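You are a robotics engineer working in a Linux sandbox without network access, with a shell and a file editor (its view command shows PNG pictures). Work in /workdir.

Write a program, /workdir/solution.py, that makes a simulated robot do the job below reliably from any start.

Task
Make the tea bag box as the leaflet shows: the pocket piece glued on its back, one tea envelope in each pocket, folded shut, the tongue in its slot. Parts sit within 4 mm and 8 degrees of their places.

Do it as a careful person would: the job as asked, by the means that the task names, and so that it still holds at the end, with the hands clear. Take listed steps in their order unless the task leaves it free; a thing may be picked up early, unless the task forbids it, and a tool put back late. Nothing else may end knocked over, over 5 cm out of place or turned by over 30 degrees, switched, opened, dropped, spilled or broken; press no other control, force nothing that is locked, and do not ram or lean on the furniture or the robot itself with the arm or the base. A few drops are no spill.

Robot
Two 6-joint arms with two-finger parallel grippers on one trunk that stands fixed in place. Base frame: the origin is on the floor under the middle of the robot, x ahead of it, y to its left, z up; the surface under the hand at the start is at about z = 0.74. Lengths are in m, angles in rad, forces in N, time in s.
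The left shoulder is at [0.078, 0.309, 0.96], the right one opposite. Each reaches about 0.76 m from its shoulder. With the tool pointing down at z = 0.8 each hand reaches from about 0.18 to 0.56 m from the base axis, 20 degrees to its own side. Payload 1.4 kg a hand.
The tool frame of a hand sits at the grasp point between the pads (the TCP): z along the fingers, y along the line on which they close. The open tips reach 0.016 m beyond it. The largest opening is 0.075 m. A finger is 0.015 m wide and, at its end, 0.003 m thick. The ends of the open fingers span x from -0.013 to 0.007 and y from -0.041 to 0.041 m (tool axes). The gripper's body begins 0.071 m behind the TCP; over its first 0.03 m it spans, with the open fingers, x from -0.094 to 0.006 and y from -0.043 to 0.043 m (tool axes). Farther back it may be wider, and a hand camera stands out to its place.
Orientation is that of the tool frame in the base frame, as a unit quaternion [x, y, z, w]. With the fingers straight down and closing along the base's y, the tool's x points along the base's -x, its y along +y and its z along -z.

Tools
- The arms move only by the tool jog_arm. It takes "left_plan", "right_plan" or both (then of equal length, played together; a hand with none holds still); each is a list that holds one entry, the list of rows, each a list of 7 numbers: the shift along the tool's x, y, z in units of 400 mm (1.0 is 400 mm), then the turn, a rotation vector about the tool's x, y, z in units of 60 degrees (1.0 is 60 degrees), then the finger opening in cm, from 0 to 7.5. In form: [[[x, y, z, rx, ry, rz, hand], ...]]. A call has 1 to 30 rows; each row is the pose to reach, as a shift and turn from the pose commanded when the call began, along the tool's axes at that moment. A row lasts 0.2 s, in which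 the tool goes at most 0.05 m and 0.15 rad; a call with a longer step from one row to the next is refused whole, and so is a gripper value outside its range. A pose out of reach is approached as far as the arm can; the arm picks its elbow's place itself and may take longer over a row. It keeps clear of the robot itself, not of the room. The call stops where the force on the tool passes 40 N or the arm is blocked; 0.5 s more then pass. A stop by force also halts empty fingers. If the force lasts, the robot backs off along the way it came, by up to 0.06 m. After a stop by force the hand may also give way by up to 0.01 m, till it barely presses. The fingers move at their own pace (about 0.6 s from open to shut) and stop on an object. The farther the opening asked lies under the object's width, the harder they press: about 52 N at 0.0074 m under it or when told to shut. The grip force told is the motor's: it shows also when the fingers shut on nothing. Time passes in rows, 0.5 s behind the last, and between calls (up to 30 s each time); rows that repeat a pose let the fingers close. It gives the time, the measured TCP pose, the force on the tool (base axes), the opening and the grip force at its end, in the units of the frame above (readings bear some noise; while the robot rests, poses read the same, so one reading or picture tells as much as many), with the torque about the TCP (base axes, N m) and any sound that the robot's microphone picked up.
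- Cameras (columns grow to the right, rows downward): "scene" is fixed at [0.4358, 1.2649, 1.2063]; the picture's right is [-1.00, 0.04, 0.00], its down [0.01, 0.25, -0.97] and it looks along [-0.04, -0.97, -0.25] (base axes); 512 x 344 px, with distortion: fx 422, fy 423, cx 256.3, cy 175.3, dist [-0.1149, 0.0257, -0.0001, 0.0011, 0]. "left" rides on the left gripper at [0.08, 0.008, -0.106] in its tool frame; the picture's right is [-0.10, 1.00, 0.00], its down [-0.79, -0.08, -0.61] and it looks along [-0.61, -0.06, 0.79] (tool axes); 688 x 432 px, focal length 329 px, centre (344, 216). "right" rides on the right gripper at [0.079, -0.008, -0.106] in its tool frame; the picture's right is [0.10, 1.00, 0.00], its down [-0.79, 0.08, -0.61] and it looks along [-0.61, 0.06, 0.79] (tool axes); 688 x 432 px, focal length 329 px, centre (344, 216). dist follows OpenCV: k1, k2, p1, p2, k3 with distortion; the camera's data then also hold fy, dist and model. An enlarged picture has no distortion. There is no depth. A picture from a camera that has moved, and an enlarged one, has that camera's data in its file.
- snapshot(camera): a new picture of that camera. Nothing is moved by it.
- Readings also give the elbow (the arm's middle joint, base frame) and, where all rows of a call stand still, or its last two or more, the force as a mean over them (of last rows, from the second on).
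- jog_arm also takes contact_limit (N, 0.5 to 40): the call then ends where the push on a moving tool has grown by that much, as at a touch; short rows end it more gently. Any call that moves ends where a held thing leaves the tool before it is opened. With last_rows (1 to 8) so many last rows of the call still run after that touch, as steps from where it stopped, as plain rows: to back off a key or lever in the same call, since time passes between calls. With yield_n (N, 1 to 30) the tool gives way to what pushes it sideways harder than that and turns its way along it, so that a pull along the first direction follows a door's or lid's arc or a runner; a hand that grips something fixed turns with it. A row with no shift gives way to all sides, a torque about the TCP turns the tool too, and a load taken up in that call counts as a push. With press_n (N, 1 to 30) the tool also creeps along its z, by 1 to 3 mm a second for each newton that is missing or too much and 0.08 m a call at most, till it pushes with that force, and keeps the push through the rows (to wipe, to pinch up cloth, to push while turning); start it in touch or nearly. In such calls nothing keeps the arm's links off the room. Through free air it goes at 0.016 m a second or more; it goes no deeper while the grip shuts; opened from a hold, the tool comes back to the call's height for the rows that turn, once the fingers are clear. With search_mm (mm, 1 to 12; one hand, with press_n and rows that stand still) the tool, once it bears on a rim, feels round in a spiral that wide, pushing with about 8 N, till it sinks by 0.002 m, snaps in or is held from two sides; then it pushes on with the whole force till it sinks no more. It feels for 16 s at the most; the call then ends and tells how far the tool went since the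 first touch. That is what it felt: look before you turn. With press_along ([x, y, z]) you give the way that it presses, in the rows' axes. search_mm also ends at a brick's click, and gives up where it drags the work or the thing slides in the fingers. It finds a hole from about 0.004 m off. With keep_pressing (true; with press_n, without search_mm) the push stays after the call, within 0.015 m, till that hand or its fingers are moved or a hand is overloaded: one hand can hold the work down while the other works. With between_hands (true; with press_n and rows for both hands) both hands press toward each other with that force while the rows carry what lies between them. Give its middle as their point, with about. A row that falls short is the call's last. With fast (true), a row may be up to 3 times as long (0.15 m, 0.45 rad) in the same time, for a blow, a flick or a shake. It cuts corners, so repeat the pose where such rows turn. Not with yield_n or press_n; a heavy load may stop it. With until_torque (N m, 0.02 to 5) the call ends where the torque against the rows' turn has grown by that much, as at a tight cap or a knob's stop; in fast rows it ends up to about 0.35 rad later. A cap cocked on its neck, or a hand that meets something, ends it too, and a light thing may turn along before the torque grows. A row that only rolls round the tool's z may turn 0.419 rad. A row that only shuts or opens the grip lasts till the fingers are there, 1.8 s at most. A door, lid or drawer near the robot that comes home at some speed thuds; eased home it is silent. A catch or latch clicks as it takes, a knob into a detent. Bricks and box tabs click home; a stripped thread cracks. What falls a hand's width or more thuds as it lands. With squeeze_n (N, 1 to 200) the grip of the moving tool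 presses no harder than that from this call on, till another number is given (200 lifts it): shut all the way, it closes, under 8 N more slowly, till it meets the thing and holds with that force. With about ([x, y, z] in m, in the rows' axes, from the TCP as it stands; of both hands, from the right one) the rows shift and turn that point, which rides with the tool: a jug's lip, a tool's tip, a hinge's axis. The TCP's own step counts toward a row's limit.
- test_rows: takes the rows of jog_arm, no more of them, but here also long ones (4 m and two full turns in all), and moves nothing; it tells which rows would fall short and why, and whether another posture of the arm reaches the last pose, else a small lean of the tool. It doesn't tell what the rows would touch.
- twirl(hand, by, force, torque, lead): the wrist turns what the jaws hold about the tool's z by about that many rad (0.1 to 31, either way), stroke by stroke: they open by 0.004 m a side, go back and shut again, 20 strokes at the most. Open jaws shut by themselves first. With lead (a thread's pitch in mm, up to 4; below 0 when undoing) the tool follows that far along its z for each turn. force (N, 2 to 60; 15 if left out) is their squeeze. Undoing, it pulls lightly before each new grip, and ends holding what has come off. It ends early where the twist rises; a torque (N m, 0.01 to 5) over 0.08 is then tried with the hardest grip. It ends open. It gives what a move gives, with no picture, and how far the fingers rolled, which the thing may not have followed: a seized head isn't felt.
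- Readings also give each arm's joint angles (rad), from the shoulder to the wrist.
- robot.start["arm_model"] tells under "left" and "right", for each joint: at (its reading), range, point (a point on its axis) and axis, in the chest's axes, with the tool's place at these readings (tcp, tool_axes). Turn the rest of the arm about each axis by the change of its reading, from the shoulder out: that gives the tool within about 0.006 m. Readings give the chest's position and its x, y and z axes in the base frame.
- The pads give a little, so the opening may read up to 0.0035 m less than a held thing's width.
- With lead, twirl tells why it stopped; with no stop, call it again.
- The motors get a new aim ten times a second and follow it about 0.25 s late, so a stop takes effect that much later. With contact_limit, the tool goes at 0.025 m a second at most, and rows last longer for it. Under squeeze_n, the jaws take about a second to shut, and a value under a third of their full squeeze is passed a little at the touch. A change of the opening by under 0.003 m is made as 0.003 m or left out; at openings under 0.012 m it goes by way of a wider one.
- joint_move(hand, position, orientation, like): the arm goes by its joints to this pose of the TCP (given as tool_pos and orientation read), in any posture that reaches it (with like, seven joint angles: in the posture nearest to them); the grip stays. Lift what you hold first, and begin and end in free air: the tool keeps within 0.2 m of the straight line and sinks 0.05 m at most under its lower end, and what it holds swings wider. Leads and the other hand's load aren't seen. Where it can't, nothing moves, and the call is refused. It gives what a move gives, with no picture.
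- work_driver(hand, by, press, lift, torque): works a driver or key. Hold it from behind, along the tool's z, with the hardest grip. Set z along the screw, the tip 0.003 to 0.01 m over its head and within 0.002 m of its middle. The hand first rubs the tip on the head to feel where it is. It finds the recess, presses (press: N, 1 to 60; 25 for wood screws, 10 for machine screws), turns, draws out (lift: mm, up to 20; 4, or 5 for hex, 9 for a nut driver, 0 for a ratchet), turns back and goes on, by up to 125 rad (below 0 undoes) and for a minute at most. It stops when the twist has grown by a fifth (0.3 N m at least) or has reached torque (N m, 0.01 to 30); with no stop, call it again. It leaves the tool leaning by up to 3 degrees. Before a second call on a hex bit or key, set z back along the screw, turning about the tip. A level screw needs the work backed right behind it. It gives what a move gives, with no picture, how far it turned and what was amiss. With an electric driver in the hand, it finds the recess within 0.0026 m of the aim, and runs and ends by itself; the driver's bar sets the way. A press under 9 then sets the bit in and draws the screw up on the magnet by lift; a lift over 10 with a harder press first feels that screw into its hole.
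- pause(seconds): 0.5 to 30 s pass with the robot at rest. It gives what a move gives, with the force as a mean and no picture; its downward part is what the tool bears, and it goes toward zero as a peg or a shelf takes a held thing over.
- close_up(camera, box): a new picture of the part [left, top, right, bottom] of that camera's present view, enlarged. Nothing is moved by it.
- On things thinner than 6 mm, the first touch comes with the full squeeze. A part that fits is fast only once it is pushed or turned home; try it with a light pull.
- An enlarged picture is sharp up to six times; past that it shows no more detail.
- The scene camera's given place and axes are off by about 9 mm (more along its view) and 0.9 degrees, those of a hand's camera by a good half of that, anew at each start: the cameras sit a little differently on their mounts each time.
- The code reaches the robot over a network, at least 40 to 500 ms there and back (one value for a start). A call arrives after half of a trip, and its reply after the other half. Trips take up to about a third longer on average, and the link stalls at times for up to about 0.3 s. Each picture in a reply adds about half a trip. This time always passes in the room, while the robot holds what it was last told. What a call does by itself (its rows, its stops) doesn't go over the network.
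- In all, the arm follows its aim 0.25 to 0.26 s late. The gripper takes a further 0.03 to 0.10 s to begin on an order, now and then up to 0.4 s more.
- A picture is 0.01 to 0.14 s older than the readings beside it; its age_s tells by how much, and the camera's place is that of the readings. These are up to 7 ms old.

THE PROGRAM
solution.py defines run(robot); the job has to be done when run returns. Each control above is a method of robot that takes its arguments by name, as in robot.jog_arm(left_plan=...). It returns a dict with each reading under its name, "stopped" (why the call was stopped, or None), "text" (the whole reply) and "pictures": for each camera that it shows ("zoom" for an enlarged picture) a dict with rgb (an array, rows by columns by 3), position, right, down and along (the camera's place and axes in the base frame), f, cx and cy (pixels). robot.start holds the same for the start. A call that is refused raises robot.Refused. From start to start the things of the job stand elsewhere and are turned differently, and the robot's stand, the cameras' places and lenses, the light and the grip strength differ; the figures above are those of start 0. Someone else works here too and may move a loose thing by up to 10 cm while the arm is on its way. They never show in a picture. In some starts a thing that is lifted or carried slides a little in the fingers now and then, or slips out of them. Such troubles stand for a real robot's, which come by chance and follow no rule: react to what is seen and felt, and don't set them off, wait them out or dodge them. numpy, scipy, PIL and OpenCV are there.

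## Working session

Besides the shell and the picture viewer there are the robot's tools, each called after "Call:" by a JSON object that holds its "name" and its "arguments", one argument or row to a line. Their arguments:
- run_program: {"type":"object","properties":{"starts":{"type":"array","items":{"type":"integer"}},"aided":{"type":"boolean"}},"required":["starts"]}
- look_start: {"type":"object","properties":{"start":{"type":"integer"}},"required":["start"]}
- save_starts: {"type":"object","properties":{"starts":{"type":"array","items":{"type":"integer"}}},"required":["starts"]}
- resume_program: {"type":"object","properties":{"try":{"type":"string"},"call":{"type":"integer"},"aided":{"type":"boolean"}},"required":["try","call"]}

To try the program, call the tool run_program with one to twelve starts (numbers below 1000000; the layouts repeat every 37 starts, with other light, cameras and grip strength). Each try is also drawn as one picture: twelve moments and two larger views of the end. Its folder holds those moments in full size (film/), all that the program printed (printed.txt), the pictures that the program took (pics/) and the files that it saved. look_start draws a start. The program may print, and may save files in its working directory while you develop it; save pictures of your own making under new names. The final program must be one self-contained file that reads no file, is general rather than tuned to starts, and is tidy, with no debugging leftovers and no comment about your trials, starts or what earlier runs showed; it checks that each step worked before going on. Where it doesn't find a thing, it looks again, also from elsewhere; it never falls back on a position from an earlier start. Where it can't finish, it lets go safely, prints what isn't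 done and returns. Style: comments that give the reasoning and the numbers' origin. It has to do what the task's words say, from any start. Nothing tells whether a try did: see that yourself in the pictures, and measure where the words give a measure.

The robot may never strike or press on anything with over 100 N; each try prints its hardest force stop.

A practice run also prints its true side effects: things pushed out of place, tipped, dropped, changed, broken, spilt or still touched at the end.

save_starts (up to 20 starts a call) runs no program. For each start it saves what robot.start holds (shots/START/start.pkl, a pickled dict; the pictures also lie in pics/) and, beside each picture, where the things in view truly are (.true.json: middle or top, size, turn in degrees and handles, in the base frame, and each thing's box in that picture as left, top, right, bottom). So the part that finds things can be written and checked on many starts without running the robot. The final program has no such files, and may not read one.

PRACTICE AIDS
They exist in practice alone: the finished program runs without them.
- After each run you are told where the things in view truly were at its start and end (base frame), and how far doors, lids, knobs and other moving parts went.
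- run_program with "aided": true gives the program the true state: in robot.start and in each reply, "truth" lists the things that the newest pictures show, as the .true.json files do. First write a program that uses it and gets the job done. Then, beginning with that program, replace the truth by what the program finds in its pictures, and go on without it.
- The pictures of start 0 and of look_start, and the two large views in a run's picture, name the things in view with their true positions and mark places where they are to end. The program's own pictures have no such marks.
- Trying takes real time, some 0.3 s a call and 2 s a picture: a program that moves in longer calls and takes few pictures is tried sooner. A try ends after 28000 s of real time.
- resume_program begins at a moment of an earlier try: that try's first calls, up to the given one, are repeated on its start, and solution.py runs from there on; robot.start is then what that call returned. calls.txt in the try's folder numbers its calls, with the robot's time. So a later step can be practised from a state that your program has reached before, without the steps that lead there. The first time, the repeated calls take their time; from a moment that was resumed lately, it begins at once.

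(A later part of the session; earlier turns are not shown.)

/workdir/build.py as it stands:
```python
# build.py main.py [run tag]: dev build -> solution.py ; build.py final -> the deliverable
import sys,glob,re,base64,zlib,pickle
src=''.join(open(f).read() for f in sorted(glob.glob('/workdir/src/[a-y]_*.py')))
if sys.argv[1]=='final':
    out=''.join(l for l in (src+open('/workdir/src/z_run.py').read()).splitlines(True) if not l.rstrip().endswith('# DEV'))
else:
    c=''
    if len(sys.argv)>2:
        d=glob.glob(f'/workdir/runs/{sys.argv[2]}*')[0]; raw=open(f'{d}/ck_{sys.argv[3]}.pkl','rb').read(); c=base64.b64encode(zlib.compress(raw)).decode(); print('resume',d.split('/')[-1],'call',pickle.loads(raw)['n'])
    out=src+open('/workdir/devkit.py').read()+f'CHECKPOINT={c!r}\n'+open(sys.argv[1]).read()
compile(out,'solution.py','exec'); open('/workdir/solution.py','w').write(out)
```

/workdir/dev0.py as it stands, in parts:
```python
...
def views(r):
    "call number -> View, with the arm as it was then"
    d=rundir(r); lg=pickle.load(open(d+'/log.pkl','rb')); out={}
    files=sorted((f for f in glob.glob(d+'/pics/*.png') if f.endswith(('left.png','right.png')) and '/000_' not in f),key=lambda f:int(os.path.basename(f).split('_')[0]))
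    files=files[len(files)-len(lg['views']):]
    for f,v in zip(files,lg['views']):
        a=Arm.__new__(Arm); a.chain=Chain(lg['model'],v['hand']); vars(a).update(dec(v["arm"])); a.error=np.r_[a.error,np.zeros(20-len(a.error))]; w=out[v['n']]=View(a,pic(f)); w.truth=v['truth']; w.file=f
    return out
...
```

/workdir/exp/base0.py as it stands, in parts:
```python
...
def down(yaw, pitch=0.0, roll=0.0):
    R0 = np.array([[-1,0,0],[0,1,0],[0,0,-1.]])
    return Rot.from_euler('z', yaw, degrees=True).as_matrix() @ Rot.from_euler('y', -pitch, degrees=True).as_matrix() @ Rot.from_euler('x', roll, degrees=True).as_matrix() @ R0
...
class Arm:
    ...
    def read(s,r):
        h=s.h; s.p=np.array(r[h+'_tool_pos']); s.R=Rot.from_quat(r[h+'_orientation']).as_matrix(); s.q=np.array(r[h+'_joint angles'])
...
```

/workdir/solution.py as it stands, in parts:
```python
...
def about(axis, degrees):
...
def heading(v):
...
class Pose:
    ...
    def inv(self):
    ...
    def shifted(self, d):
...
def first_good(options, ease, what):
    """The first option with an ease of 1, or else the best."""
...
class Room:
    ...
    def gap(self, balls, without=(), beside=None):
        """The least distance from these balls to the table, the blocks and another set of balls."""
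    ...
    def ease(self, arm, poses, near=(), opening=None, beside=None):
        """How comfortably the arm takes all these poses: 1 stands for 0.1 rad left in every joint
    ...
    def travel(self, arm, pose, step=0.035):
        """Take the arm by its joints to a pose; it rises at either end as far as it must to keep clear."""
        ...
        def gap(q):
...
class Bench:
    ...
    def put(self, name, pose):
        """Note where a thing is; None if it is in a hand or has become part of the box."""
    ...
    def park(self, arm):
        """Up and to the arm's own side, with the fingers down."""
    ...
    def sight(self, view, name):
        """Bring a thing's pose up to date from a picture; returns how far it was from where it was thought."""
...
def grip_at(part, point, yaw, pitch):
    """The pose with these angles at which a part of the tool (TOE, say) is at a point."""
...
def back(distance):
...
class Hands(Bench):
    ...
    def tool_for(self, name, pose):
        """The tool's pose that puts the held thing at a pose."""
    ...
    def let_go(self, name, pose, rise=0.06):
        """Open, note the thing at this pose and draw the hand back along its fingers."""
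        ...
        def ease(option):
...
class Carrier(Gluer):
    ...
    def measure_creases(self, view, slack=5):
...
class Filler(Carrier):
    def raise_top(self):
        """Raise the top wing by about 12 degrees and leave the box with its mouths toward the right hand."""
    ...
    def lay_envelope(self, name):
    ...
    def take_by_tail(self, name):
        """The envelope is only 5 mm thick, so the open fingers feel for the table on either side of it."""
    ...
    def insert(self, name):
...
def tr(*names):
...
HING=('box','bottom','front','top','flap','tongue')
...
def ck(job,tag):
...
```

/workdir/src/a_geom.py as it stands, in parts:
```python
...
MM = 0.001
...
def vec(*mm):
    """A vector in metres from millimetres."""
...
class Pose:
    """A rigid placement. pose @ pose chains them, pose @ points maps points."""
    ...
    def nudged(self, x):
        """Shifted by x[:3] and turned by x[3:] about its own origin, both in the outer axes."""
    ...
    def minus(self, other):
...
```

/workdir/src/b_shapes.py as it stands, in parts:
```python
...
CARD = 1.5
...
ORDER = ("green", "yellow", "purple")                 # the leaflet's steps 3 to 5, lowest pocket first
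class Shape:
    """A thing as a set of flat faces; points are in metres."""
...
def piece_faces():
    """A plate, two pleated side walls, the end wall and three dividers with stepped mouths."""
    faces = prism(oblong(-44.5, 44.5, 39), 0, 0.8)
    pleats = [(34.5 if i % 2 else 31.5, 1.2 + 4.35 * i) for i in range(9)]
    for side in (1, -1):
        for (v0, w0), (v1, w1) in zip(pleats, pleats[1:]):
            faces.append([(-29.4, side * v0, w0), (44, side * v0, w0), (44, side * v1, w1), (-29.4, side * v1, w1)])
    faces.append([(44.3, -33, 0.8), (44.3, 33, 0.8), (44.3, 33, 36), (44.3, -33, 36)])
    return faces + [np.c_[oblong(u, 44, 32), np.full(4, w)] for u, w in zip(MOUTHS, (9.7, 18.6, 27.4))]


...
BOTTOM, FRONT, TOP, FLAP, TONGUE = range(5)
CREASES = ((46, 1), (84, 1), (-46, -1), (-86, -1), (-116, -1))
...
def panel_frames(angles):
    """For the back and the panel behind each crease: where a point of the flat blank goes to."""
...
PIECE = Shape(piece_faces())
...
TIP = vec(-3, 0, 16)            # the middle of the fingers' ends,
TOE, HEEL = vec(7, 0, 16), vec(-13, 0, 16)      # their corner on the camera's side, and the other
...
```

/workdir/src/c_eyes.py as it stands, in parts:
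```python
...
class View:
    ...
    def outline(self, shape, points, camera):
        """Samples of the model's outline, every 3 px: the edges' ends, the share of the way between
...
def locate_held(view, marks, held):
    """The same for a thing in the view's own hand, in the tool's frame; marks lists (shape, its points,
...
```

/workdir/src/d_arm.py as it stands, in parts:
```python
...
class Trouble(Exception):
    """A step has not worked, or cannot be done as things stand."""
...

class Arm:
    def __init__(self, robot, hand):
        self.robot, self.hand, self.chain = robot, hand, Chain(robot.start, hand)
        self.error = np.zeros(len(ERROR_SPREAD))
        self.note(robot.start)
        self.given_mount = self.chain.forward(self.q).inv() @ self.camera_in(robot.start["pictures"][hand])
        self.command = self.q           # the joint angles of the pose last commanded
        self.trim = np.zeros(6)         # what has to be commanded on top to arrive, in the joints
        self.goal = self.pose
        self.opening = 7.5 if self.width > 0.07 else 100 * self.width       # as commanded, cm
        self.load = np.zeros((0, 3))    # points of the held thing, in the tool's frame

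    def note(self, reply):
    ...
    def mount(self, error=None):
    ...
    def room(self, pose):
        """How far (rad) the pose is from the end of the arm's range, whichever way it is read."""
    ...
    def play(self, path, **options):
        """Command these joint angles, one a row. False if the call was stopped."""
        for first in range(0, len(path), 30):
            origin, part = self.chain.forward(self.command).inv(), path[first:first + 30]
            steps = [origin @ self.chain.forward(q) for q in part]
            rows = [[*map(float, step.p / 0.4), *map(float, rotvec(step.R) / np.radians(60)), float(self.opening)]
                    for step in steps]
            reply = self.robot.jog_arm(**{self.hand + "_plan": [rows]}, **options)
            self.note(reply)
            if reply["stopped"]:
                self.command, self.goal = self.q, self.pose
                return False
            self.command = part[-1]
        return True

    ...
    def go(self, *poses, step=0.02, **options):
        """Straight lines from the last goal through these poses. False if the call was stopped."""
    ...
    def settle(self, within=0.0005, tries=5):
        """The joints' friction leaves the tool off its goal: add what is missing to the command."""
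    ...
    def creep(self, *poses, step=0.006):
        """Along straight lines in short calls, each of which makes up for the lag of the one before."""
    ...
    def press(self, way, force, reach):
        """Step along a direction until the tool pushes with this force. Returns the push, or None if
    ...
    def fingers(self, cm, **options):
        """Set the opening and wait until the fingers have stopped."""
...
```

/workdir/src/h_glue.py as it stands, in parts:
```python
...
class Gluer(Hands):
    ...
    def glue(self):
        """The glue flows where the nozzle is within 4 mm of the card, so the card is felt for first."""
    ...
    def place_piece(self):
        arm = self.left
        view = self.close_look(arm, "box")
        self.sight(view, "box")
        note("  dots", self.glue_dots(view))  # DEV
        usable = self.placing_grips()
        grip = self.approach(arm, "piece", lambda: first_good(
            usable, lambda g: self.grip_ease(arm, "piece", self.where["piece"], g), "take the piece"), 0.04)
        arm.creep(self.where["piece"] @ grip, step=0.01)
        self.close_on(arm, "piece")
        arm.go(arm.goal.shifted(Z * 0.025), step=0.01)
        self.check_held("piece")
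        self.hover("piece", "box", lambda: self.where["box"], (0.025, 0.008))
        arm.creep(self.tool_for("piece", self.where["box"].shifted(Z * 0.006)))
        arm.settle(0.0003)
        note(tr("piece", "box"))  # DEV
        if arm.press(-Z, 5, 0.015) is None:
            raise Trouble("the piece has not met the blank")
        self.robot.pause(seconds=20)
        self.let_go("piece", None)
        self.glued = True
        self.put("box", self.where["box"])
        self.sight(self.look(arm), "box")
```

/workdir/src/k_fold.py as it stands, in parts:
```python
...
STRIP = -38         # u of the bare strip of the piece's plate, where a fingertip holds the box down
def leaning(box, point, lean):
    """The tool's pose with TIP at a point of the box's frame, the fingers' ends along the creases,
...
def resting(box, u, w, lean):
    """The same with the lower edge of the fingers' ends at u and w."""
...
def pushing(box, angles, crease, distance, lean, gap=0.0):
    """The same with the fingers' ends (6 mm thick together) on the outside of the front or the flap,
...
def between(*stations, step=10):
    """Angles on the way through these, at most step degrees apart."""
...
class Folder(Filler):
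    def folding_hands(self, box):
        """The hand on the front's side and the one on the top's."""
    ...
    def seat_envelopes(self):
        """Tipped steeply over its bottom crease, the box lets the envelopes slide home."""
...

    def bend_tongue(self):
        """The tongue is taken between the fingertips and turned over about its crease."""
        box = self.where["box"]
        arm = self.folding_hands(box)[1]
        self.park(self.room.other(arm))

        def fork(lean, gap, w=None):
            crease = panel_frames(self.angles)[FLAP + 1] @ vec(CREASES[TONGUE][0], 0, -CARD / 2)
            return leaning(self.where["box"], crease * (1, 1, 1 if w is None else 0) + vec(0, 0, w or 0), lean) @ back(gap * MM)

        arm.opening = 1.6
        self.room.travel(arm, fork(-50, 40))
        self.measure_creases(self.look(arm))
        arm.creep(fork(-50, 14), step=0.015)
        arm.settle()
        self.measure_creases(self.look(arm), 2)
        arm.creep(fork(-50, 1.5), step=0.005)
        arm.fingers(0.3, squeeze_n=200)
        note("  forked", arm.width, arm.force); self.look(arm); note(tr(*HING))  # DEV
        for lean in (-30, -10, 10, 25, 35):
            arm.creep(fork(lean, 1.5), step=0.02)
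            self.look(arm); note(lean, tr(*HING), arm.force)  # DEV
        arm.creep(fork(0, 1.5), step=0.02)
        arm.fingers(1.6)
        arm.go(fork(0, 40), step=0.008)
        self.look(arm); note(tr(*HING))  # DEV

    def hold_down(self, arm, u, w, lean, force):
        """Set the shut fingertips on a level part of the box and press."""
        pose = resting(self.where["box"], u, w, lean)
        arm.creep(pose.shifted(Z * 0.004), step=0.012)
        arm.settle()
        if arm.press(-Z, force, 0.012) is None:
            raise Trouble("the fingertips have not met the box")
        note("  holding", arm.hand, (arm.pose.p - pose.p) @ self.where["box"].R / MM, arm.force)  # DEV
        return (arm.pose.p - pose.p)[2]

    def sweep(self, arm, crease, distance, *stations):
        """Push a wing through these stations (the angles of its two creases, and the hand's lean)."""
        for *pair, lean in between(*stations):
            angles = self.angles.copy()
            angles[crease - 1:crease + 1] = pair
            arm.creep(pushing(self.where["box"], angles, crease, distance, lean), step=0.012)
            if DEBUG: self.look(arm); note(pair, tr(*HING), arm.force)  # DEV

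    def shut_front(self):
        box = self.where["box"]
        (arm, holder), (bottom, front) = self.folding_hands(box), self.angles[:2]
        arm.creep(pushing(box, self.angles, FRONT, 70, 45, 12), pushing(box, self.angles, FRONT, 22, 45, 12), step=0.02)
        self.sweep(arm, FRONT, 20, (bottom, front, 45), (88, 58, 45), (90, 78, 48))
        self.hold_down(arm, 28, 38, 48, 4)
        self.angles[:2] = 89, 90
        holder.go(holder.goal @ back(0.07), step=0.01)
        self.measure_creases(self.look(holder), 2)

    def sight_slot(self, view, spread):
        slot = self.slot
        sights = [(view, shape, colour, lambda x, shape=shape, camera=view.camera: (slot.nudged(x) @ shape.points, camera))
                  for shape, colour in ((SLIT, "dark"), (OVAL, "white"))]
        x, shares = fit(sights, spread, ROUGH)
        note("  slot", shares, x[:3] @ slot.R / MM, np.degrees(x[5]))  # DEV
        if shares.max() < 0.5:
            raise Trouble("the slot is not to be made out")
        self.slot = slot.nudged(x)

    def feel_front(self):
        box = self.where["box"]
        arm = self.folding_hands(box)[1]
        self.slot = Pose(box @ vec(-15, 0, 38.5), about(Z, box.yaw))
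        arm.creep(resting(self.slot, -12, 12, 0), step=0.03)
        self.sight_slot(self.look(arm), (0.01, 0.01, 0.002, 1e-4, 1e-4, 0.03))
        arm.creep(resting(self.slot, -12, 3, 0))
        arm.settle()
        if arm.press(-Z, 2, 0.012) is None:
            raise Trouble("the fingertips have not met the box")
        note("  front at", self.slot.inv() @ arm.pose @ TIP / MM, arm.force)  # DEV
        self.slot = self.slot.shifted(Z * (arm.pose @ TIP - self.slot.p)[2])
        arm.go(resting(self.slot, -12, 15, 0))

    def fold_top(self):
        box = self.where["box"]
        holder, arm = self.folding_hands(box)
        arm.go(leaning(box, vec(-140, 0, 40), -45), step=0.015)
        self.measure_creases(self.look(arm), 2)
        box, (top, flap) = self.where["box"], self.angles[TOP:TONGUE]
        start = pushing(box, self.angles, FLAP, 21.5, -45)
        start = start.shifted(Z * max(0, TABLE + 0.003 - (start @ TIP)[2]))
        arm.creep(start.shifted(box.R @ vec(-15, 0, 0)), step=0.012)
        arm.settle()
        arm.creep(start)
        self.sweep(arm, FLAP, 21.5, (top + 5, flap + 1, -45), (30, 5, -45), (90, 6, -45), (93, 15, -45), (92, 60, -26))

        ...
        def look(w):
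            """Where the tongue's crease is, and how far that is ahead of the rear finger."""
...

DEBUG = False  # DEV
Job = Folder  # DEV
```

```bash
cd /workdir && awk '/def fold_front/,/^DEBUG/' runs/031_start0/solution.py | head -60; ./o 031 | sed 's/box=\[//' | cut -c1-170; ./o 036 | sed 's/box=\[//' | cut -c1-170;  ./o 030 | sed 's/box=\[//' | cut -c1-200 | tail -22
```

```text
    def fold_front(self):
        box = self.where["box"]
        arm, holder = self.folding_hands(box)
        holder.fingers(0)
        holder.go(leaning(box, vec(STRIP, 0, 0), -35) @ back(0.06))
        self.measure_creases(self.look(holder), 2)
        self.hold_down(holder, STRIP, 0.8, -35, 5)
        box, (bottom, front) = self.where["box"], self.angles[:2]
        arm.opening = 0
        start = pushing(box, self.angles - 12 * np.eye(5)[BOTTOM], FRONT, 70, 45)
        self.room.travel(arm, start.shifted(box.R @ vec(50, 0, 10)))
        self.look(arm)  # DEV
        arm.creep(start, step=0.02)
        self.sweep(arm, FRONT, 70, 45, (bottom - 12, front), (bottom, front), (90, 35), (90, 86))
        self.look(arm); note(tr(*HING))  # DEV
        self.sweep(arm, FRONT, 70, 45, (90, 86), (70, 60), (38, 36))
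        self.angles[:2] = 44, 42
        self.measure_creases(self.look(arm))

    def shut_front(self):
        box = self.where["box"]
        arm, (bottom, front) = self.folding_hands(box)[0], self.angles[:2]
        arm.creep(pushing(box, self.angles, FRONT, 70, 45, 12), pushing(box, self.angles, FRONT, 30, 45, 12), step=0.02)
        self.sweep(arm, FRONT, 30, 45, (bottom, front), (90, 55), (91, 80))
        self.hold_down(arm, 15.5, 38, 45, 4)
        self.look(arm); note(tr(*HING))  # DEV


DEBUG = True  # DEV
/workdir/runs/031_start0
#768 t979   creases 0.9538 ([350.4  53.8 741.7] mm, [ -0.4  -0.2 102. ] deg) [25.21 2.15 7.48 3.34 58.21] 349.  50. 741.]/-168.0/0 flap=1.0 tongue=59.9 top=10.4 bottom=26
#785 t996   holding right [-35.77 0.27 1.83] [-0.2 -3.4 8.5]
#796 t1007 [13.21 2.15] 349.  53. 741.]/-168.0/0 top=10.4 front=0.7 flap=1.0 tongue=59.7 bottom=26.0 [-1.4 0.3 0.7]
#799 t1010 [19.21 2.15] 348.  53. 741.]/-168.0/0 top=10.4 front=0.7 flap=1.0 tongue=59.7 bottom=28.4 [ 0.7 1. -1.4]
#802 t1012 [25.21 2.15] 348.  54. 741.]/-168.0/0 top=10.4 front=1.4 flap=1.0 tongue=59.7 bottom=32.9 [ 1.4 0.9 -1.4]
#807 t1017 [32.41 5.8 ] 348.  54. 741.]/-168.0/0 top=10.4 front=3.0 flap=1.0 tongue=59.7 bottom=38.9 [0.5 1. 0.6]
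#811 t1021 [39.61 9.45] 348.  54. 741.]/-168.0/0 top=10.4 front=4.7 flap=1.0 tongue=59.7 bottom=45.4 [ 0.3 0.3 -0.3]
#816 t1026 [46.81 13.1 ] 348.  54. 741.]/-168.0/0 top=10.4 front=5.9 flap=1.0 tongue=59.7 bottom=53.7 [ 1. 0.2 -1.6]
#820 t1030 [54. 16.75] 348.  54. 741.]/-168.0/0 top=10.4 front=6.8 flap=1.0 tongue=59.7 bottom=62.9 [ 0.8 0.3 -1.4]
#824 t1034 [61.2 20.4] 348.  55. 741.]/-168.0/0 top=10.4 front=6.7 flap=1.0 tongue=59.7 bottom=72.5 [ 0.7 0.5 -0.4]
#828 t1037 [68.4 24.05] 348.  55. 741.]/-168.0/0 top=10.4 front=6.6 flap=1.0 tongue=59.7 bottom=83.1 [-1. 0.4 1.1]
#833 t1042 [75.6 27.7] 348.  55. 741.]/-168.0/0 top=10.4 front=12.2 flap=1.0 tongue=59.7 bottom=88.6 [-0.7 0.7 0.5]
#837 t1046 [82.8 31.35] 348.  55. 741.]/-168.0/0 top=10.4 front=26.3 flap=1.0 tongue=59.7 bottom=88.8 [-0.8 1.1 0.2]
#841 t1050 [90. 35.] 348.  55. 741.]/-168.0/0 top=10.4 front=39.5 flap=1.0 tongue=59.7 bottom=88.8 [-1.4 1.1 0.3]
#844 t1052 [90. 42.29] 348.  55. 741.]/-168.0/0 top=10.4 front=46.4 flap=1.0 tongue=59.7 bottom=88.8 [-1.5 0.9 1.4]
#847 t1055 [90. 49.57] 348.  55. 741.]/-168.0/0 top=10.4 front=54.2 flap=1.0 tongue=59.7 bottom=88.4 [-0.5 0.7 2. ]
#851 t1059 [90. 56.86] 348.  55. 741.]/-168.0/0 top=10.4 front=61.5 flap=1.0 tongue=59.7 bottom=88.3 [-1.1 0.8 1.1]
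#854 t1061 [90. 64.14] 348.  55. 741.]/-168.0/0 top=10.4 front=68.4 flap=1.0 tongue=59.7 bottom=88.2 [ 0.7 -0.4 1.6]
#857 t1064 [90. 71.43] 348.  55. 741.]/-168.0/0 top=10.4 front=74.2 flap=1.0 tongue=59.7 bottom=88.2 [-1.8 1.4 0.8]
#860 t1066 [90. 78.71] 348.  55. 741.]/-168.0/0 top=10.4 front=81.1 flap=1.0 tongue=59.7 bottom=88.0 [-0.6 1.4 0.2]
#863 t1069 [90. 86.] 348.  55. 741.]/-168.0/0 top=10.4 front=87.7 flap=1.0 tongue=59.7 bottom=87.8 [-1. 1.4 0.9]
#865 t1070 348.  55. 741.]/-168.0/0 top=10.4 front=87.7 flap=1.0 tongue=59.7 bottom=87.8
#868 t1073 [90. 86.] 348.  55. 741.]/-168.0/0 top=10.4 front=87.7 flap=1.0 tongue=59.7 bottom=87.8 [-1.2 0.4 1.3]
#872 t1077 [85. 79.5] 348.  55. 741.]/-168.0/0 top=10.4 front=82.2 flap=1.0 tongue=59.7 bottom=84.5 [ 1.3 -1.2 -1.1]
#877 t1082 [80. 73.] 348.  55. 741.]/-168.0/0 top=10.4 front=76.8 flap=1.0 tongue=59.7 bottom=78.6 [ 1.3 -0.1 -0.9]
#881 t1085 [75. 66.5] 348.  55. 741.]/-168.0/0 top=10.4 front=71.9 flap=1.0 tongue=59.7 bottom=73.5 [ 0.6 -1.2 -1.3]
#885 t1089 [70. 60.] 348.  55. 741.]/-168.0/0 top=10.4 front=66.2 flap=1.0 tongue=59.7 bottom=68.6 [ 1.5 -1. -0.9]
#889 t1093 [63.6 55.2] 348.  55. 741.]/-168.0/0 top=10.4 front=61.5 flap=1.0 tongue=59.7 bottom=62.7 [ 1.4 -0.4 -0.6]
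#893 t1096 [57.2 50.4] 348.  55. 741.]/-168.0/0 top=10.4 front=56.2 flap=1.0 tongue=59.7 bottom=57.1 [ 0. -0.6 0.2]
#897 t1100 [50.8 45.6] 348.  55. 741.]/-168.0/0 top=10.4 front=51.2 flap=1.0 tongue=59.7 bottom=51.1 [ 1.5 -0.6 -0.9]
#902 t1105 [44.4 40.8] 348.  56. 741.]/-168.0/0 top=10.4 front=50.8 flap=1.0 tongue=59.7 bottom=50.6 [ 1.2 -0.4 -0.7]
#906 t1109 [38. 36.] 348.  56. 741.]/-168.0/0 top=10.4 front=50.8 flap=1.0 tongue=59.7 bottom=50.6 [-0.6 -0.7 0.6]
#908 t1110   creases 0.9809 ([348.7  59.3 742.9] mm, [ -0.5  -0.4 102.5] deg) [48.32 52.54 6.92 6.09 58.08] 348.  56. 741.]/-168.0/0 top=10.4 front=50.8 flap=1.0 tongue=5
#908 t1110 == checkpoint f1
#916 t1119 [48.32 52.54] 348.  56. 741.]/-168.0/0 front=50.8 top=10.4 flap=1.0 bottom=50.6 tongue=59.7 [-1. -0.4 1.4]
#920 t1122 [55.26 52.95] 348.  56. 741.]/-168.0/0 front=50.8 top=10.4 flap=1.0 bottom=57.2 tongue=59.7 [-0.9 0.4 -0.6]
#923 t1125 [62.21 53.36] 348.  56. 741.]/-168.0/0 front=52.5 top=10.4 flap=1.0 bottom=62.5 tongue=59.7 [-0.5 0.2 0.3]
#926 t1128 [69.16 53.77] 348.  56. 741.]/-168.0/0 front=55.3 top=10.4 flap=1.0 bottom=68.4 tongue=59.7 [-1.4 1. 0.2]
#929 t1130 [76.11 54.18] 348.  56. 741.]/-168.0/0 front=56.9 top=10.4 flap=1.0 bottom=73.4 tongue=59.7 [-1.3 1.8 0.7]
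#932 t1133 [83.05 54.59] 348.  56. 741.]/-168.0/0 front=60.6 top=10.4 bottom=79.6 flap=1.0 tongue=59.7 [-1. 0.7 0.8]
#935 t1136 [90. 55.] 348.  56. 741.]/-168.0/0 front=61.9 top=10.4 bottom=84.7 flap=1.0 tongue=59.7 [-0.5 0.9 0.8]
#938 t1138 [90.25 61.25] 348.  56. 741.]/-168.0/0 front=67.5 top=10.4 bottom=85.2 flap=1.0 tongue=59.7 [-0.3 0.8 0.4]
#941 t1140 [90.5 67.5] 348.  56. 741.]/-168.0/0 front=73.7 top=10.4 bottom=84.7 flap=1.0 tongue=59.7 [-0.3 0.7 0.6]
#945 t1144 [90.75 73.75] 348.  56. 741.]/-168.0/0 top=10.4 front=78.8 bottom=85.0 flap=1.0 tongue=59.7 [-0.3 0.7 1.4]
#949 t1148 [91. 80.] 348.  56. 741.]/-168.0/0 top=10.4 front=82.7 bottom=86.1 flap=1.0 tongue=59.7 [0.1 0.7 0.4]
#956 t1154   holding left [13.27 0.51 38.18] [-1. 2.1 5.4]
#958 t1156 348.  56. 741.]/-168.0/0 top=10.4 front=90.4 bottom=88.8 flap=1.0 tongue=59.7
#958 t1156 == checkpoint f2
#958 t1156 end cpu 3.2845
/workdir/runs/036_start0
#932 t1134   holding left [-3.49 0.45 -2.51] [-1.2 3.2 6.6]
#935 t1138   creases 0.917 ([349.8  59.5 741.5] mm, [ -0.6  -0.2 101.9] deg) [89.17 90.58 7.66 4.27 56.24] 348.  55. 741.]/-168.0/0 front=90.5 bottom=88.7 tongue=59.7 fla
#935 t1138 == checkpoint f2
#951 t1154   holding right [ 0.09 -0.92 0.93] [1.8 2.3 2.8]
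#955 t1159   creases 0.9167 ([348.6  60.  740.1] mm, [ -0.6  -0.1 102. ] deg) [88.55 90.83 7.56 3.62 56.25] 347.  54. 741.]/-168.0/0 front=90.5 bottom=88.7 tongue=59.7 fl
#982 t1188 == checkpoint t1
#992 t1197 -24.5 48.8 [ 1.06 -0.18 0.37] 347.  54. 741.]/-168.0/0 tongue=59.6 flap=67.4 front=90.6 bottom=88.6 top=92.0 [ 1.7 -0.1 0. ] 0.014
#1008 t1211 -24.5 48.3 [ 0. 0.22 -0.05] 347.  54. 741.]/-168.0/0 tongue=59.6 flap=68.0 front=90.6 bottom=88.6 top=91.8 [-2.2 -3.2 0.4] 0.014
#1015 t1218 -29 46 [0.05 0.25 0.23] 347.  54. 741.]/-168.0/0 tongue=59.6 flap=73.6 front=90.6 bottom=88.6 top=91.0 [-1. -0.6 1.2] 0.014
#1024 t1226 -34 44 [-0.2 0.75 -0.17] 347.  54. 741.]/-168.0/0 tongue=54.0 flap=86.3 front=90.6 bottom=88.6 top=83.1 [-1.4 -1.6 0.1] 0.014
#1033 t1234 -38 42 [0.59 0.39 0.36] 347.  53. 741.]/-168.0/0 tongue=35.1 flap=91.9 front=90.7 bottom=88.6 top=80.9 [1.8 3. 4.4] 0.014
#1041 t1241 -35 41.7 [-0.48 0.4 0.4 ] 347.  53. 741.]/-168.0/0 tongue=34.8 flap=91.9 front=90.8 bottom=88.5 top=81.0 [1.3 1.9 5.7] 0.014
#1049 t1248 -32 41.5 [-0.97 0.7 0.2 ] 347.  53. 741.]/-168.0/0 tongue=35.2 flap=91.7 front=90.9 bottom=88.3 top=81.3 [-1.3 -3.8 4.3] 0.014
#1058 t1257 -29 41.3 [-1.72 1.39 0.68] 347.  53. 741.]/-168.0/0 tongue=35.7 flap=91.2 front=91.3 bottom=88.0 top=82.2 [-1.7 -4.2 3.3] 0.014
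#1067 t1265 -26 41 [-3.41 1.41 0.2 ] 346.  53. 741.]/-168.0/0 tongue=34.0 flap=91.1 front=91.8 bottom=87.6 top=83.2 [3. 0.4 6.8] 0.014
#1075 t1272 -26 40 [-2.94 2.11 0.73] 346.  53. 741.]/-168.0/0 tongue=33.0 flap=90.9 front=92.2 bottom=87.2 top=84.1 [ 3.3 -0.1 8.3] 0.014
#1084 t1280 -26 39 [-2.96 3.27 0.76] 346.  53. 741.]/-169.0/0 tongue=31.4 flap=90.7 front=92.7 bottom=86.7 top=84.8 [ 1.5 -3.1 14.1] 0.014
#1084 t1280 == checkpoint t2
#1088 t1285 346.  53. 741.]/-169.0/0 front=92.5 bottom=86.7 tongue=54.2 flap=53.8 top=52.6
#1091 t1288 346.  53. 741.]/-169.0/0 front=80.5 tongue=54.2 bottom=84.4 flap=53.8 top=52.6
#1091 t1288 end cpu 2.4688
#685 t874   fold places 6
#685 t874   box [('left', 5)] ([347.1  53.6 741.5] mm, [  0.    0.  102.4] deg)
#690 t885   sight box 0.9745 ([344.2  76.  742.1] mm, [-0.7 -0.4 75.7] deg) [0.32 1.86 0.64]
#697 t892   sight box 0.9871 ([344.4  76.5 742.5] mm, [-0.8 -0.1 75.8] deg) [0.11 0.51 0.42]
#703 t900   shut on box 0.0673 10.2 [-0.2 -0.4 1.3]
#707 t904   held box 0.936 ([-19.9   0.   20.9] mm, [178.1   0.2  22.2] deg) [-1.69 0. 2.49] [-0.41 0.81 0.23]
#710 t910   tipped 343.  72. 779.]/-168.0/56 envelope=[341.  82. 774.]/-168.0/57 envelope=[338.  89. 779.]/-168.0/57 envelope=[337.  96. 784.]/-168.0/57 bottom=56.3 top=12.6 front=1.0 flap=1.3 [0
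#717 t923   sight box 0.9774 ([347.2  53.8 742.8] mm, [ -0.5  -0.4 102.3] deg) [0.15 0.19 1.33]
#717 t923 349.  49. 741.]/-167.0/0 envelope=[347.  59. 746.]/-167.0/1 envelope=[345.  58. 755.]/-167.0/1 envelope=[346.  59. 764.]/-167.0/1 bottom=26.3 top=12.4 flap=1.2 front=0.8 tongue=1.1
#717 t923 == checkpoint seat
#722 t932   creases 0.9136 ([349.9  52.9 741.5] mm, [ -0.4  -0.2 102.6] deg) [25.49 2.15 10.29 2.89 -1.34] 349.  49. 741.]/-167.0/0 tongue=1.1 flap=1.2 top=12.4 bottom=26.3 front=0.8
#727 t936   creases 0.8966 ([350.   53.8 741.2] mm, [ -0.6  -0.3 102.6] deg) [25.53 2.78 9.69 4.02 -0.96] 349.  49. 741.]/-167.0/0 tongue=1.1 flap=1.2 top=12.4 bottom=26.3 front=0.8
#731 t941   forked 0.0022 [-1.2 -0.3 1.8]
#733 t943 348.  50. 741.]/-167.0/0 tongue=18.7 flap=3.0 top=12.5 bottom=26.0 front=0.7
#737 t946 -30 347.  51. 741.]/-167.0/0 tongue=40.2 flap=3.0 top=11.7 bottom=26.0 front=0.7 [-0.5 -0.3 -0.5]
#741 t950 -10 349.  49. 741.]/-167.0/0 tongue=59.3 flap=3.0 top=12.9 bottom=26.0 front=0.7 [-2.1 -0.8 0.2]
#746 t955 10 349.  50. 741.]/-167.0/0 tongue=81.3 flap=3.0 top=11.1 bottom=26.0 front=0.7 [-0.9 -1.5 0.8]
#751 t960 25 350.  49. 741.]/-168.0/0 tongue=96.4 flap=3.6 top=10.1 bottom=26.0 front=0.7 [-0.5 -2.9 0.6]
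#755 t964 35 350.  49. 741.]/-168.0/0 tongue=104.6 flap=4.8 top=8.6 bottom=26.0 front=0.7 [1.4 0.7 0.6]
#763 t973 349.  50. 741.]/-168.0/0 tongue=59.9 flap=1.0 top=10.4 bottom=26.0 front=0.7
#763 t973 == checkpoint bent
#763 t973 end cpu 3.2022
```

```bash
cd /workdir && cat dev0.py | head -50; cat m1.py; cat > t23.py <<'EOF'
exec(open('dev0.py').read())
V=views('045')
v=V[298]
import pickle
st=pickle.load(open('runs/045_start0/ck_hover.pkl','rb'))
held=Pose(*st['job']['held']['piece'][1][1:])
before=held.nudged(-np.r_[vec(-2.75,-.24,1.49),np.radians([.06,-1.31,-.03])])
for H in (36,35.5,35):
  for du in (0,-.5,.5):
    F=[np.array(f,float) for f in piece_faces()]
    for f in F[8:]: 
        f[:,2]*=H/36; f[f[:,0]<-29,0]+=du
    S=Shape(F)
    h,s=locate_held(v,[(S,S.points,'card')],before)
    print(H,du,s,h.minus(before)[:3]/MM,np.degrees(h.minus(before)[3:]))
im=v.rgb.copy()
e,sh,px,n=v.outline(PIECE,before@PIECE.points,v.arm.mount())
im=cv2.resize(im,None,fx=2,fy=2,interpolation=cv2.INTER_CUBIC)
for p in px: cv2.circle(im,tuple(np.round(p*2+.5).astype(int)),1,(0,255,0),-1)
cv2.imwrite('/tmp/m.png',im[100:800,200:1200,::-1])
EOF
python3 t23.py
```

```text
# offline helpers
import pickle,json,glob,sys,os
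OFFLINE=1
for f in sorted(glob.glob('/workdir/src/[a-y]_*.py')): exec(compile(open(f).read(),f,'exec'),globals())
_cwd=os.getcwd(); os.chdir('/tmp'); exec(open('/workdir/devkit.py').read()); os.chdir(_cwd)
def note(*a): print(*[(' '.join(str(x).split()) if isinstance(x,np.ndarray) else round(float(x),4) if isinstance(x,(float,np.floating)) else x) for x in a])
class Fake:
    def __init__(s,st): s.start=st
def truth(s):
    T={}
    for f in glob.glob(f'/workdir/shots/{s}/pics/*.true.json'):
        d=json.load(open(f)); d=d['things'] if isinstance(d,dict) else d
        for t in d: T[t['name']+str(np.round(t['centre'][0],2)) if 'envelope' in t['name'] else t['name']]=t
    return T
def pic(f):
    c=json.load(open(f[:-4]+'.json')); c['rgb']=cv2.imread(f)[...,::-1].copy(); return c
def rundir(r): return glob.glob(f'/workdir/runs/{r}*')[0]
def views(r):
    "call number -> View, with the arm as it was then"
    d=rundir(r); lg=pickle.load(open(d+'/log.pkl','rb')); out={}
    files=sorted((f for f in glob.glob(d+'/pics/*.png') if f.endswith(('left.png','right.png')) and '/000_' not in f),key=lambda f:int(os.path.basename(f).split('_')[0]))
    files=files[len(files)-len(lg['views']):]
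    for f,v in zip(files,lg['views']):
        a=Arm.__new__(Arm); a.chain=Chain(lg['model'],v['hand']); vars(a).update(dec(v["arm"])); a.error=np.r_[a.error,np.zeros(20-len(a.error))]; w=out[v['n']]=View(a,pic(f)); w.truth=v['truth']; w.file=f
    return out
def job_at(r,tag): return restore(globals().get('Job',Bench),None,pickle.load(open(rundir(r)+f'/ck_{tag}.pkl','rb')))
def draw(view,shape,points,img=None,col=(0,255,255)):
    img=view.rgb.copy() if img is None else img
    for p in view.outline(shape,points,view.camera)[2]: cv2.circle(img,tuple(np.round(p).astype(int)),0,col,-1)
    return img
def show(imgs,cols=2,scale=1):
    imgs=[cv2.resize(i,None,fx=scale,fy=scale,interpolation=cv2.INTER_AREA if scale<1 else cv2.INTER_CUBIC) for i in imgs]
    while len(imgs)%cols: imgs.append(imgs[0]*0)
    cv2.imwrite('/tmp/m.png',np.vstack([np.hstack(imgs[i:i+cols]) for i in range(0,len(imgs),cols)])[...,::-1])
def main(job):
    job.survey(); note(tr('box','piece','glue','envelope')); ck(job,'cal')
    job.park(job.right)
    job.lay_piece(); note(tr('piece')); ck(job,'laid')
    job.take_bottle(); note(tr('glue')); job.glue(); job.return_bottle(); note(tr('glue')); ck(job,'glue')
    job.place_piece(); note(tr('piece','box')); ck(job,'piece')
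36 0 0.5555555555555556 [-1.65  0.    1.53] [-0.43  0.72 -0.04]
36 -0.5 0.553763440860215 [-1.96  0.04  1.71] [-0.52  1.1  -0.09]
36 0.5 0.5445026178010471 [-1.31  0.03  1.31] [-0.42  0.38 -0.02]
35.5 0 0.5585106382978723 [-1.73  0.04  1.14] [-0.55  0.58 -0.08]
35.5 -0.5 0.5698924731182796 [-2.06  0.05  1.34] [-0.59  0.95 -0.09]
35.5 0.5 0.5578947368421052 [-1.4   0.05  0.95] [-0.54  0.2  -0.06]
35 0 0.5508021390374331 [-1.84  0.06  0.78] [-0.65  0.4  -0.1 ]
35 -0.5 0.5698924731182796 [-2.19  0.08  0.97] [-0.67  0.75 -0.14]
35 0.5 0.5473684210526316 [-1.53  0.06  0.59] [-0.64  0.   -0.1 ]
```

```bash
cd /workdir && python3 - <<'EOF'
s=open('dev0.py').read()
s=s.replace("""    files=files[len(files)-len(lg['views']):]
    for f,v in zip(files,lg['views']):
""","""    poss=np.array([json.load(open(f[:-4]+'.json'))['position'] for f in files]); k=0
    for v in lg['views']:
        if only and v['n'] not in only: continue
        d=np.linalg.norm(poss-v['pos'],axis=1); d[:k]+=1e-6; k=int(np.argmin(d)); f=files[k]; k+=1
""").replace("def views(r):","def views(r,only=None):")
open('dev0.py','w').write(s)
EOF
python3 t23.py
```

```text
36 0 0.9947643979057592 [-2.75 -0.24  1.49] [ 0.06 -1.31 -0.03]
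36 -0.5 0.9946524064171123 [-2.73 -0.23  1.52] [ 0.06 -1.05 -0.06]
36 0.5 0.9583333333333334 [-2.76 -0.22  1.47] [ 0.09 -1.48 -0.06]
35.5 0 0.9947089947089947 [-2.7  -0.25  1.05] [ 0.1  -1.51 -0.03]
35.5 -0.5 0.9786096256684492 [-2.68 -0.23  1.06] [ 0.12 -1.39 -0.06]
35.5 0.5 0.9841269841269841 [-2.74 -0.23  1.05] [ 0.08 -1.91 -0.04]
35 0 0.9840425531914894 [-2.63 -0.27  0.58] [ 0.19 -1.8  -0.02]
35 -0.5 0.9572192513368984 [-2.62 -0.27  0.57] [ 0.21 -1.72 -0.05]
35 0.5 0.9897959183673469 [-2.67 -0.24  0.61] [ 0.11 -2.14 -0.04]
```

```bash
cd /workdir
python3 - <<'EOF'
p='src/b_shapes.py'; s=open(p).read()
s=s.replace("1.2 + 4.35 * i","1.2 + 4.3 * i").replace("(44.3, 33, 36), (44.3, -33, 36)","(44.3, 33, 35.6), (44.3, -33, 35.6)")
open(p,'w').write(s)

p='src/h_glue.py'; s=open(p).read()
a=s.index('        arm.creep(self.tool_for("piece", self.where["box"].shifted(Z * 0.006)))')
s=s[:a]+'''        # The glue takes within seconds, in whatever tilt the fingers hold the piece, and a piece that
        # stands 1 mm high keeps the box from shutting. So it is let go at once, and pressed afterwards.
        arm.creep(self.tool_for("piece", self.where["box"].shifted(Z * 0.005)))
        arm.settle(0.0003)
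        arm.go(self.tool_for("piece", self.where["box"].shifted(Z * 0.001)), step=0.002)
        self.let_go("piece", None, 0.04)
        self.glued = True
        self.put("box", self.where["box"])

    def press_piece(self):
        """The shut fingertips press on the uppermost divider, over the glue."""
        arm, spot = self.left, self.where["box"] @ vec(24, 0, 27.4)
        ahead = heading(spot - arm.chain.base)
        pose = first_good([grip_at(TOE, spot + about(Z, ahead + yaw) @ vec(-8, 0, 0), ahead + yaw, pitch)
                           for pitch in (10, 25, 40) for yaw in (0, -30, 30)],
                          lambda p: self.room.ease(arm, [p, p.shifted(Z * 0.03)], ("box",), 0.0), "press the piece")
        arm.opening = 0
        self.room.travel(arm, pose.shifted(Z * 0.03))
        self.sight(self.look(arm), "box")
        note(tr("piece", "box"))  # DEV
        arm.creep(pose.shifted(Z * 0.004), step=0.012)
        if arm.press(-Z, 7, 0.015) is None:
            raise Trouble("the fingertips have not met the piece")
        self.robot.pause(seconds=20)
        arm.go(arm.goal.shifted(Z * 0.04), step=0.01)
'''
open(p,'w').write(s)

p='src/d_arm.py'; s=open(p).read()
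s=s.replace('''            self.note(reply)
            if reply["stopped"]:''','''            self.note(reply)
            self.clicks += "heard: click" in reply["text"]
            if reply["stopped"]:''')
s=s.replace('''class Arm:
''','''class Arm:
    clicks = 0      # how many have been heard

''')
open(p,'w').write(s)

p='src/k_fold.py'; s=open(p).read()
a=s.index('    def bend_tongue(self):'); b=s.index('    def sight_slot(')
s=s[:a]+'''    def hold_down(self, arm, u, w, lean, force):
        """Set the shut fingertips on a level part of the box and press."""
        pose = resting(self.where["box"], u, w, lean)
        arm.creep(pose.shifted(Z * 0.004), step=0.012)
        arm.settle()
        if arm.press(-Z, force, 0.012) is None:
            raise Trouble("the fingertips have not met the box")
        note("  holding", arm.hand, (arm.pose.p - pose.p) @ self.where["box"].R / MM, arm.force)  # DEV

    def sweep(self, arm, crease, *stations):
        """Push a wing through these stations: the angles of its two creases, the fingertips' distance
        from the outer one, and the hand's lean."""
        for *pair, distance, lean in between(*stations):
            angles = self.angles.copy()
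            angles[crease - 1:crease + 1] = pair
            arm.creep(pushing(self.where["box"], angles, crease, distance, lean), step=0.012)
            if DEBUG: self.robot.snapshot(camera=arm.hand); note(np.array(pair), distance, tr(*HING), arm.force)  # DEV

    def fold_front(self):
        """One hand holds the box down. The other comes under the front and pushes the bottom up until
        it meets the piece; it slides down the upright front, folds that over and stays on it."""
        arm, holder = self.folding_hands(self.where["box"])
        holder.opening = arm.opening = 0
        self.park(arm)
        self.room.travel(holder, leaning(self.where["box"], vec(STRIP, 0, 0), -35) @ back(0.08))
        self.measure_creases(self.look(holder))
        self.hold_down(holder, STRIP, 0.8, -35, 3)
        self.measure_creases(self.look(holder), 1)
        box, (bottom, front) = self.where["box"], self.angles[:2]
        start = pushing(box, self.angles - 12 * np.eye(5)[BOTTOM], FRONT, 70, 45)
        self.room.travel(arm, start.shifted(box.R @ vec(50, 0, 10)))
        arm.creep(start, step=0.02)
        self.sweep(arm, FRONT, (bottom - 12, front, 70, 45), (bottom + 5, front + 2, 70, 45), (90, 8, 70, 45),
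                   (90, 12, 22, 45), (90, 58, 20, 45), (90, 78, 20, 48))
        self.hold_down(arm, 28, 38, 48, 4)
        self.angles[:2] = 90, 90
        holder.go(holder.goal @ back(0.07), step=0.01)
        self.measure_creases(self.look(holder), 2)

    def bend_tongue(self):
        """The tongue goes into its slot only if it stays at a right angle, so it is creased to about 155 degrees."""
        arm = self.folding_hands(self.where["box"])[1]

        def fork(lean, gap, top=None):
            """The fingers on either side of the tongue, their ends short of its crease by gap."""
            angles = self.angles if top is None else (0, 0, top, 0, 0)
            crease = panel_frames(angles)[FLAP + 1] @ vec(CREASES[TONGUE][0], 0, -CARD / 2)
            return leaning(self.where["box"], crease, lean) @ back(gap * MM)

        def wipe(u, w, lean):
            """The inner finger's lowest edge at w, and at u from the crease of the flat flap."""
            return leaning(self.where["box"], vec(CREASES[TONGUE][0] + u, 0, w) - about(Y, lean) @ vec(9, 0, 0), lean)

        def st(tag): self.robot.snapshot(camera=arm.hand); note(tag, tr(*HING), arm.force)  # DEV
        # It is taken between the fingertips and turned up.
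        arm.opening = 1.6
        arm.go(fork(-50, 70), fork(-50, 40), step=0.015)
        self.measure_creases(self.look(arm), 3)
        arm.creep(fork(-50, 14), step=0.015)
        arm.settle()
        self.measure_creases(self.look(arm), 2)
        arm.creep(fork(-50, 1.5), step=0.005)
        arm.fingers(0.3, squeeze_n=200)
        st("forked")  # DEV
        arm.creep(fork(22, 1.5), step=0.02)
        st("rolled")  # DEV
        # The inner finger presses the flap on the table, and the outer one wipes the tongue over and down.
        arm.fingers(1.2)
        arm.creep(wipe(8, 4, 22))
        arm.settle()
        if arm.press(-Z, 2, 0.012) is None:
            raise Trouble("the fingertips have not met the flap")
        w = (self.where["box"].inv() @ arm.pose @ TIP)[2] / MM - 9 * np.sin(np.radians(22)) + 0.4
        st(w)  # DEV
        arm.creep(wipe(8, w, 22), wipe(20, w, 22), wipe(21, w, 7), step=0.003)
        st("wiped")  # DEV
        # That has flattened the top's crease, so the wing is raised again by the tongue.
        arm.creep(wipe(18, w + 4, 12), fork(5, 9, 3), fork(5, 2.5, 3))
        arm.settle()
        arm.fingers(0, squeeze_n=8)
        st("pinched")  # DEV
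        arm.creep(fork(20, 2.5, 17), fork(36, 2.5, 34), step=0.01)
        st("raised")  # DEV
        arm.fingers(1.6)
        arm.go(fork(36, 30, 34), step=0.008)
        self.angles[TOP:] = 13, 1, 88
        st("bent")  # DEV

'''+s[b:]
s=s.replace('''        self.slot = Pose(box @ vec(-15, 0, 38.5), about(Z, box.yaw))
        arm.creep(''','''        self.slot = Pose(box @ vec(-15.5, 0, 37.5), about(Z, box.yaw))
        arm.opening = 0
        arm.go(leaning(box, vec(-60, 0, 75), 0), step=0.015)
        arm.creep(''')
s=s.replace("self.sweep(arm, FLAP, 21.5, (top + 5, flap + 1, -45), (30, 5, -45), (90, 6, -45), (93, 15, -45), (92, 60, -26))",
 "self.sweep(arm, FLAP, (top + 5, flap + 1, 21.5, -45), (30, 5, 21.5, -45), (90, 6, 21.5, -45), (93, 15, 21.5, -45), (92, 60, 21.5, -26))")
s=s.replace("DEBUG = False","DEBUG = True")
open(p,'w').write(s)
EOF
cat > m2.py <<'EOF'
def main(job):
    job.raise_top(); note(tr(*HING)); ck(job,'top')
    job.park(job.left)
    for name in ORDER:
        job.lay_envelope(name); job.take_by_tail(name); job.insert(name); ck(job,name)
    job.seat_envelopes(); note(tr('envelope',*HING)); ck(job,'seat')
    job.fold_front(); ck(job,'front')
    job.bend_tongue(); ck(job,'bent')
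    job.feel_front(); ck(job,'felt')
    job.fold_top(); ck(job,'t1')
EOF
python3 build.py m2.py 046 piece; sed -n '/^def main/,$p' runs/029_start0/solution.py
```

```text
resume 046_start0 call 361
def main(job):
    job.raise_top(); note(tr(*HING)); ck(job,'top')
    for name in ORDER:
        job.lay_envelope(name); ck(job,'lay_'+name)
        job.take_by_tail(name); job.insert(name); ck(job,name)
```

Call:
{"name": "resume_program", "arguments": {
  "try": "046_start0",
  "call": 361,
  "aided": true
}}

```text
start 0: the program ran to its end; ended at 862 s after 303 calls; force stops 0; side effects: cozy purple is still touched; picture: runs/047_start0/film.png
truly, at the start (base frame, m): tea bag box middle [0.435, 0.03, 0.741], turned 63.0 degrees; pleated pocket piece middle [0.379, 0.334, 0.792], turned -93.0 degrees; tea envelope middle [0.486, -0.25, 0.782], turned -110.0 degrees; tea envelope middle [0.318, -0.187, 0.782], turned -110.0 degrees; tea envelope middle [0.402, -0.218, 0.782], turned -110.0 degrees; sachet board middle [0.402, -0.218, 0.753], turned -110.0 degrees; tea bag box bottom middle [0.493, 0.001, 0.741], turned to 0.0 degrees (shut 90.0, open 0.0); tea bag box top middle [0.376, 0.06, 0.741], turned to 0.0 degrees (shut 90.0, open 0.0); craft glue middle [0.521, 0.326, 0.814], turned -93.0 degrees; glue board middle [0.436, 0.331, 0.765], turned -93.0 degrees; tea bag box front middle [0.549, -0.028, 0.741], turned to 0.0 degrees (shut 90.0, open 0.0); tea bag box flap middle [0.345, 0.075, 0.741], turned to 0.0 degrees (shut 90.0, open 0.0); tea bag box tongue middle [0.327, 0.084, 0.741], turned to 0.0 degrees (shut 90.0, open 0.0); tea towel middle [0.576, 0.567, 0.761], its own corners [[0.457, 0.638, 0.747], [0.457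, 0.482, 0.759], [0.693, 0.496, 0.747], [0.693, 0.637, 0.747]], 32% lying open; linen tray middle [0.575, 0.565, 0.76], turned -90.0 degrees; leaflet middle [0.764, -0.067, 0.873], turned -110.0 degrees
truly, at the end (base frame, m): tea bag box middle [0.346, 0.066, 0.741], turned 164.0 degrees; pleated pocket piece middle [0.346, 0.065, 0.759], turned 164.0 degrees; tea envelope middle [0.336, 0.039, 0.746], turned 162.0 degrees; tea envelope middle [0.336, 0.039, 0.762], turned 165.0 degrees; tea envelope middle [0.335, 0.034, 0.778], turned 164.0 degrees; tea bag box top middle [0.328, 0.003, 0.744], turned to 9.6 degrees (shut 90.0, open 0.0); tea bag box flap middle [0.319, -0.03, 0.75], turned to 1.3 degrees (shut 90.0, open 0.0); tea bag box tongue middle [0.314, -0.048, 0.754], turned to 1.2 degrees (shut 90.0, open 0.0); tea bag box bottom middle [0.364, 0.129, 0.741], turned to 0.3 degrees (shut 90.0, open 0.0); tea bag box front middle [0.381, 0.19, 0.741], turned to -0.1 degrees (shut 90.0, open 0.0); sachet board middle [0.402, -0.218, 0.753], turned -110.0 degrees; craft glue middle [0.496, 0.323, 0.814], turned -89.0 degrees; glue board middle [0.412, 0.328, 0.765], turned -94.0 degrees; leaflet middle [0.764, -0.067, 0.873], turned -110.0 degrees; tea towel middle [0.576, 0.567, 0.761], its own corners [[0.457, 0.638, 0.747], [0.457, 0.482, 0.759], [0.693, 0.496, 0.747], [0.693, 0.637, 0.747]], 32% lying open; linen tray middle [0.575, 0.565, 0.76], turned -90.0 degrees
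truly, parts that move: tea bag box bottom turns from 90 (shut) to 0 (open) degrees: 0 at the start, 0 to 0.5 on the way, 0.3 at the end; tea bag box top turns from 90 (shut) to 0 (open) degrees: 0 at the start, 0 to 26.6 on the way, 9.6 at the end; tea bag box front turns from 90 (shut) to 0 (open) degrees: 0 at the start, -0.1 to 0.1 on the way, -0.1 at the end; tea bag box flap turns from 90 (shut) to 0 (open) degrees: 0 at the start, 0 to 3.8 on the way, 1.3 at the end; tea bag box tongue turns from 90 (shut) to 0 (open) degrees: 0 at the start, 0 to 1.2 on the way, 1.2 at the end
```

```bash
cd /workdir && ./o 047 | sed -n '/checkpoint purple/,$p' | sed 's/box=\[//' | cut -c1-210; ./o 047 | grep -i 'checkpoint\|crash'
```

```text
#396 t541 == checkpoint top
#487 t651 == checkpoint green
#574 t756 == checkpoint yellow
#664 t862 CRASH Traceback (most recent call last):
```

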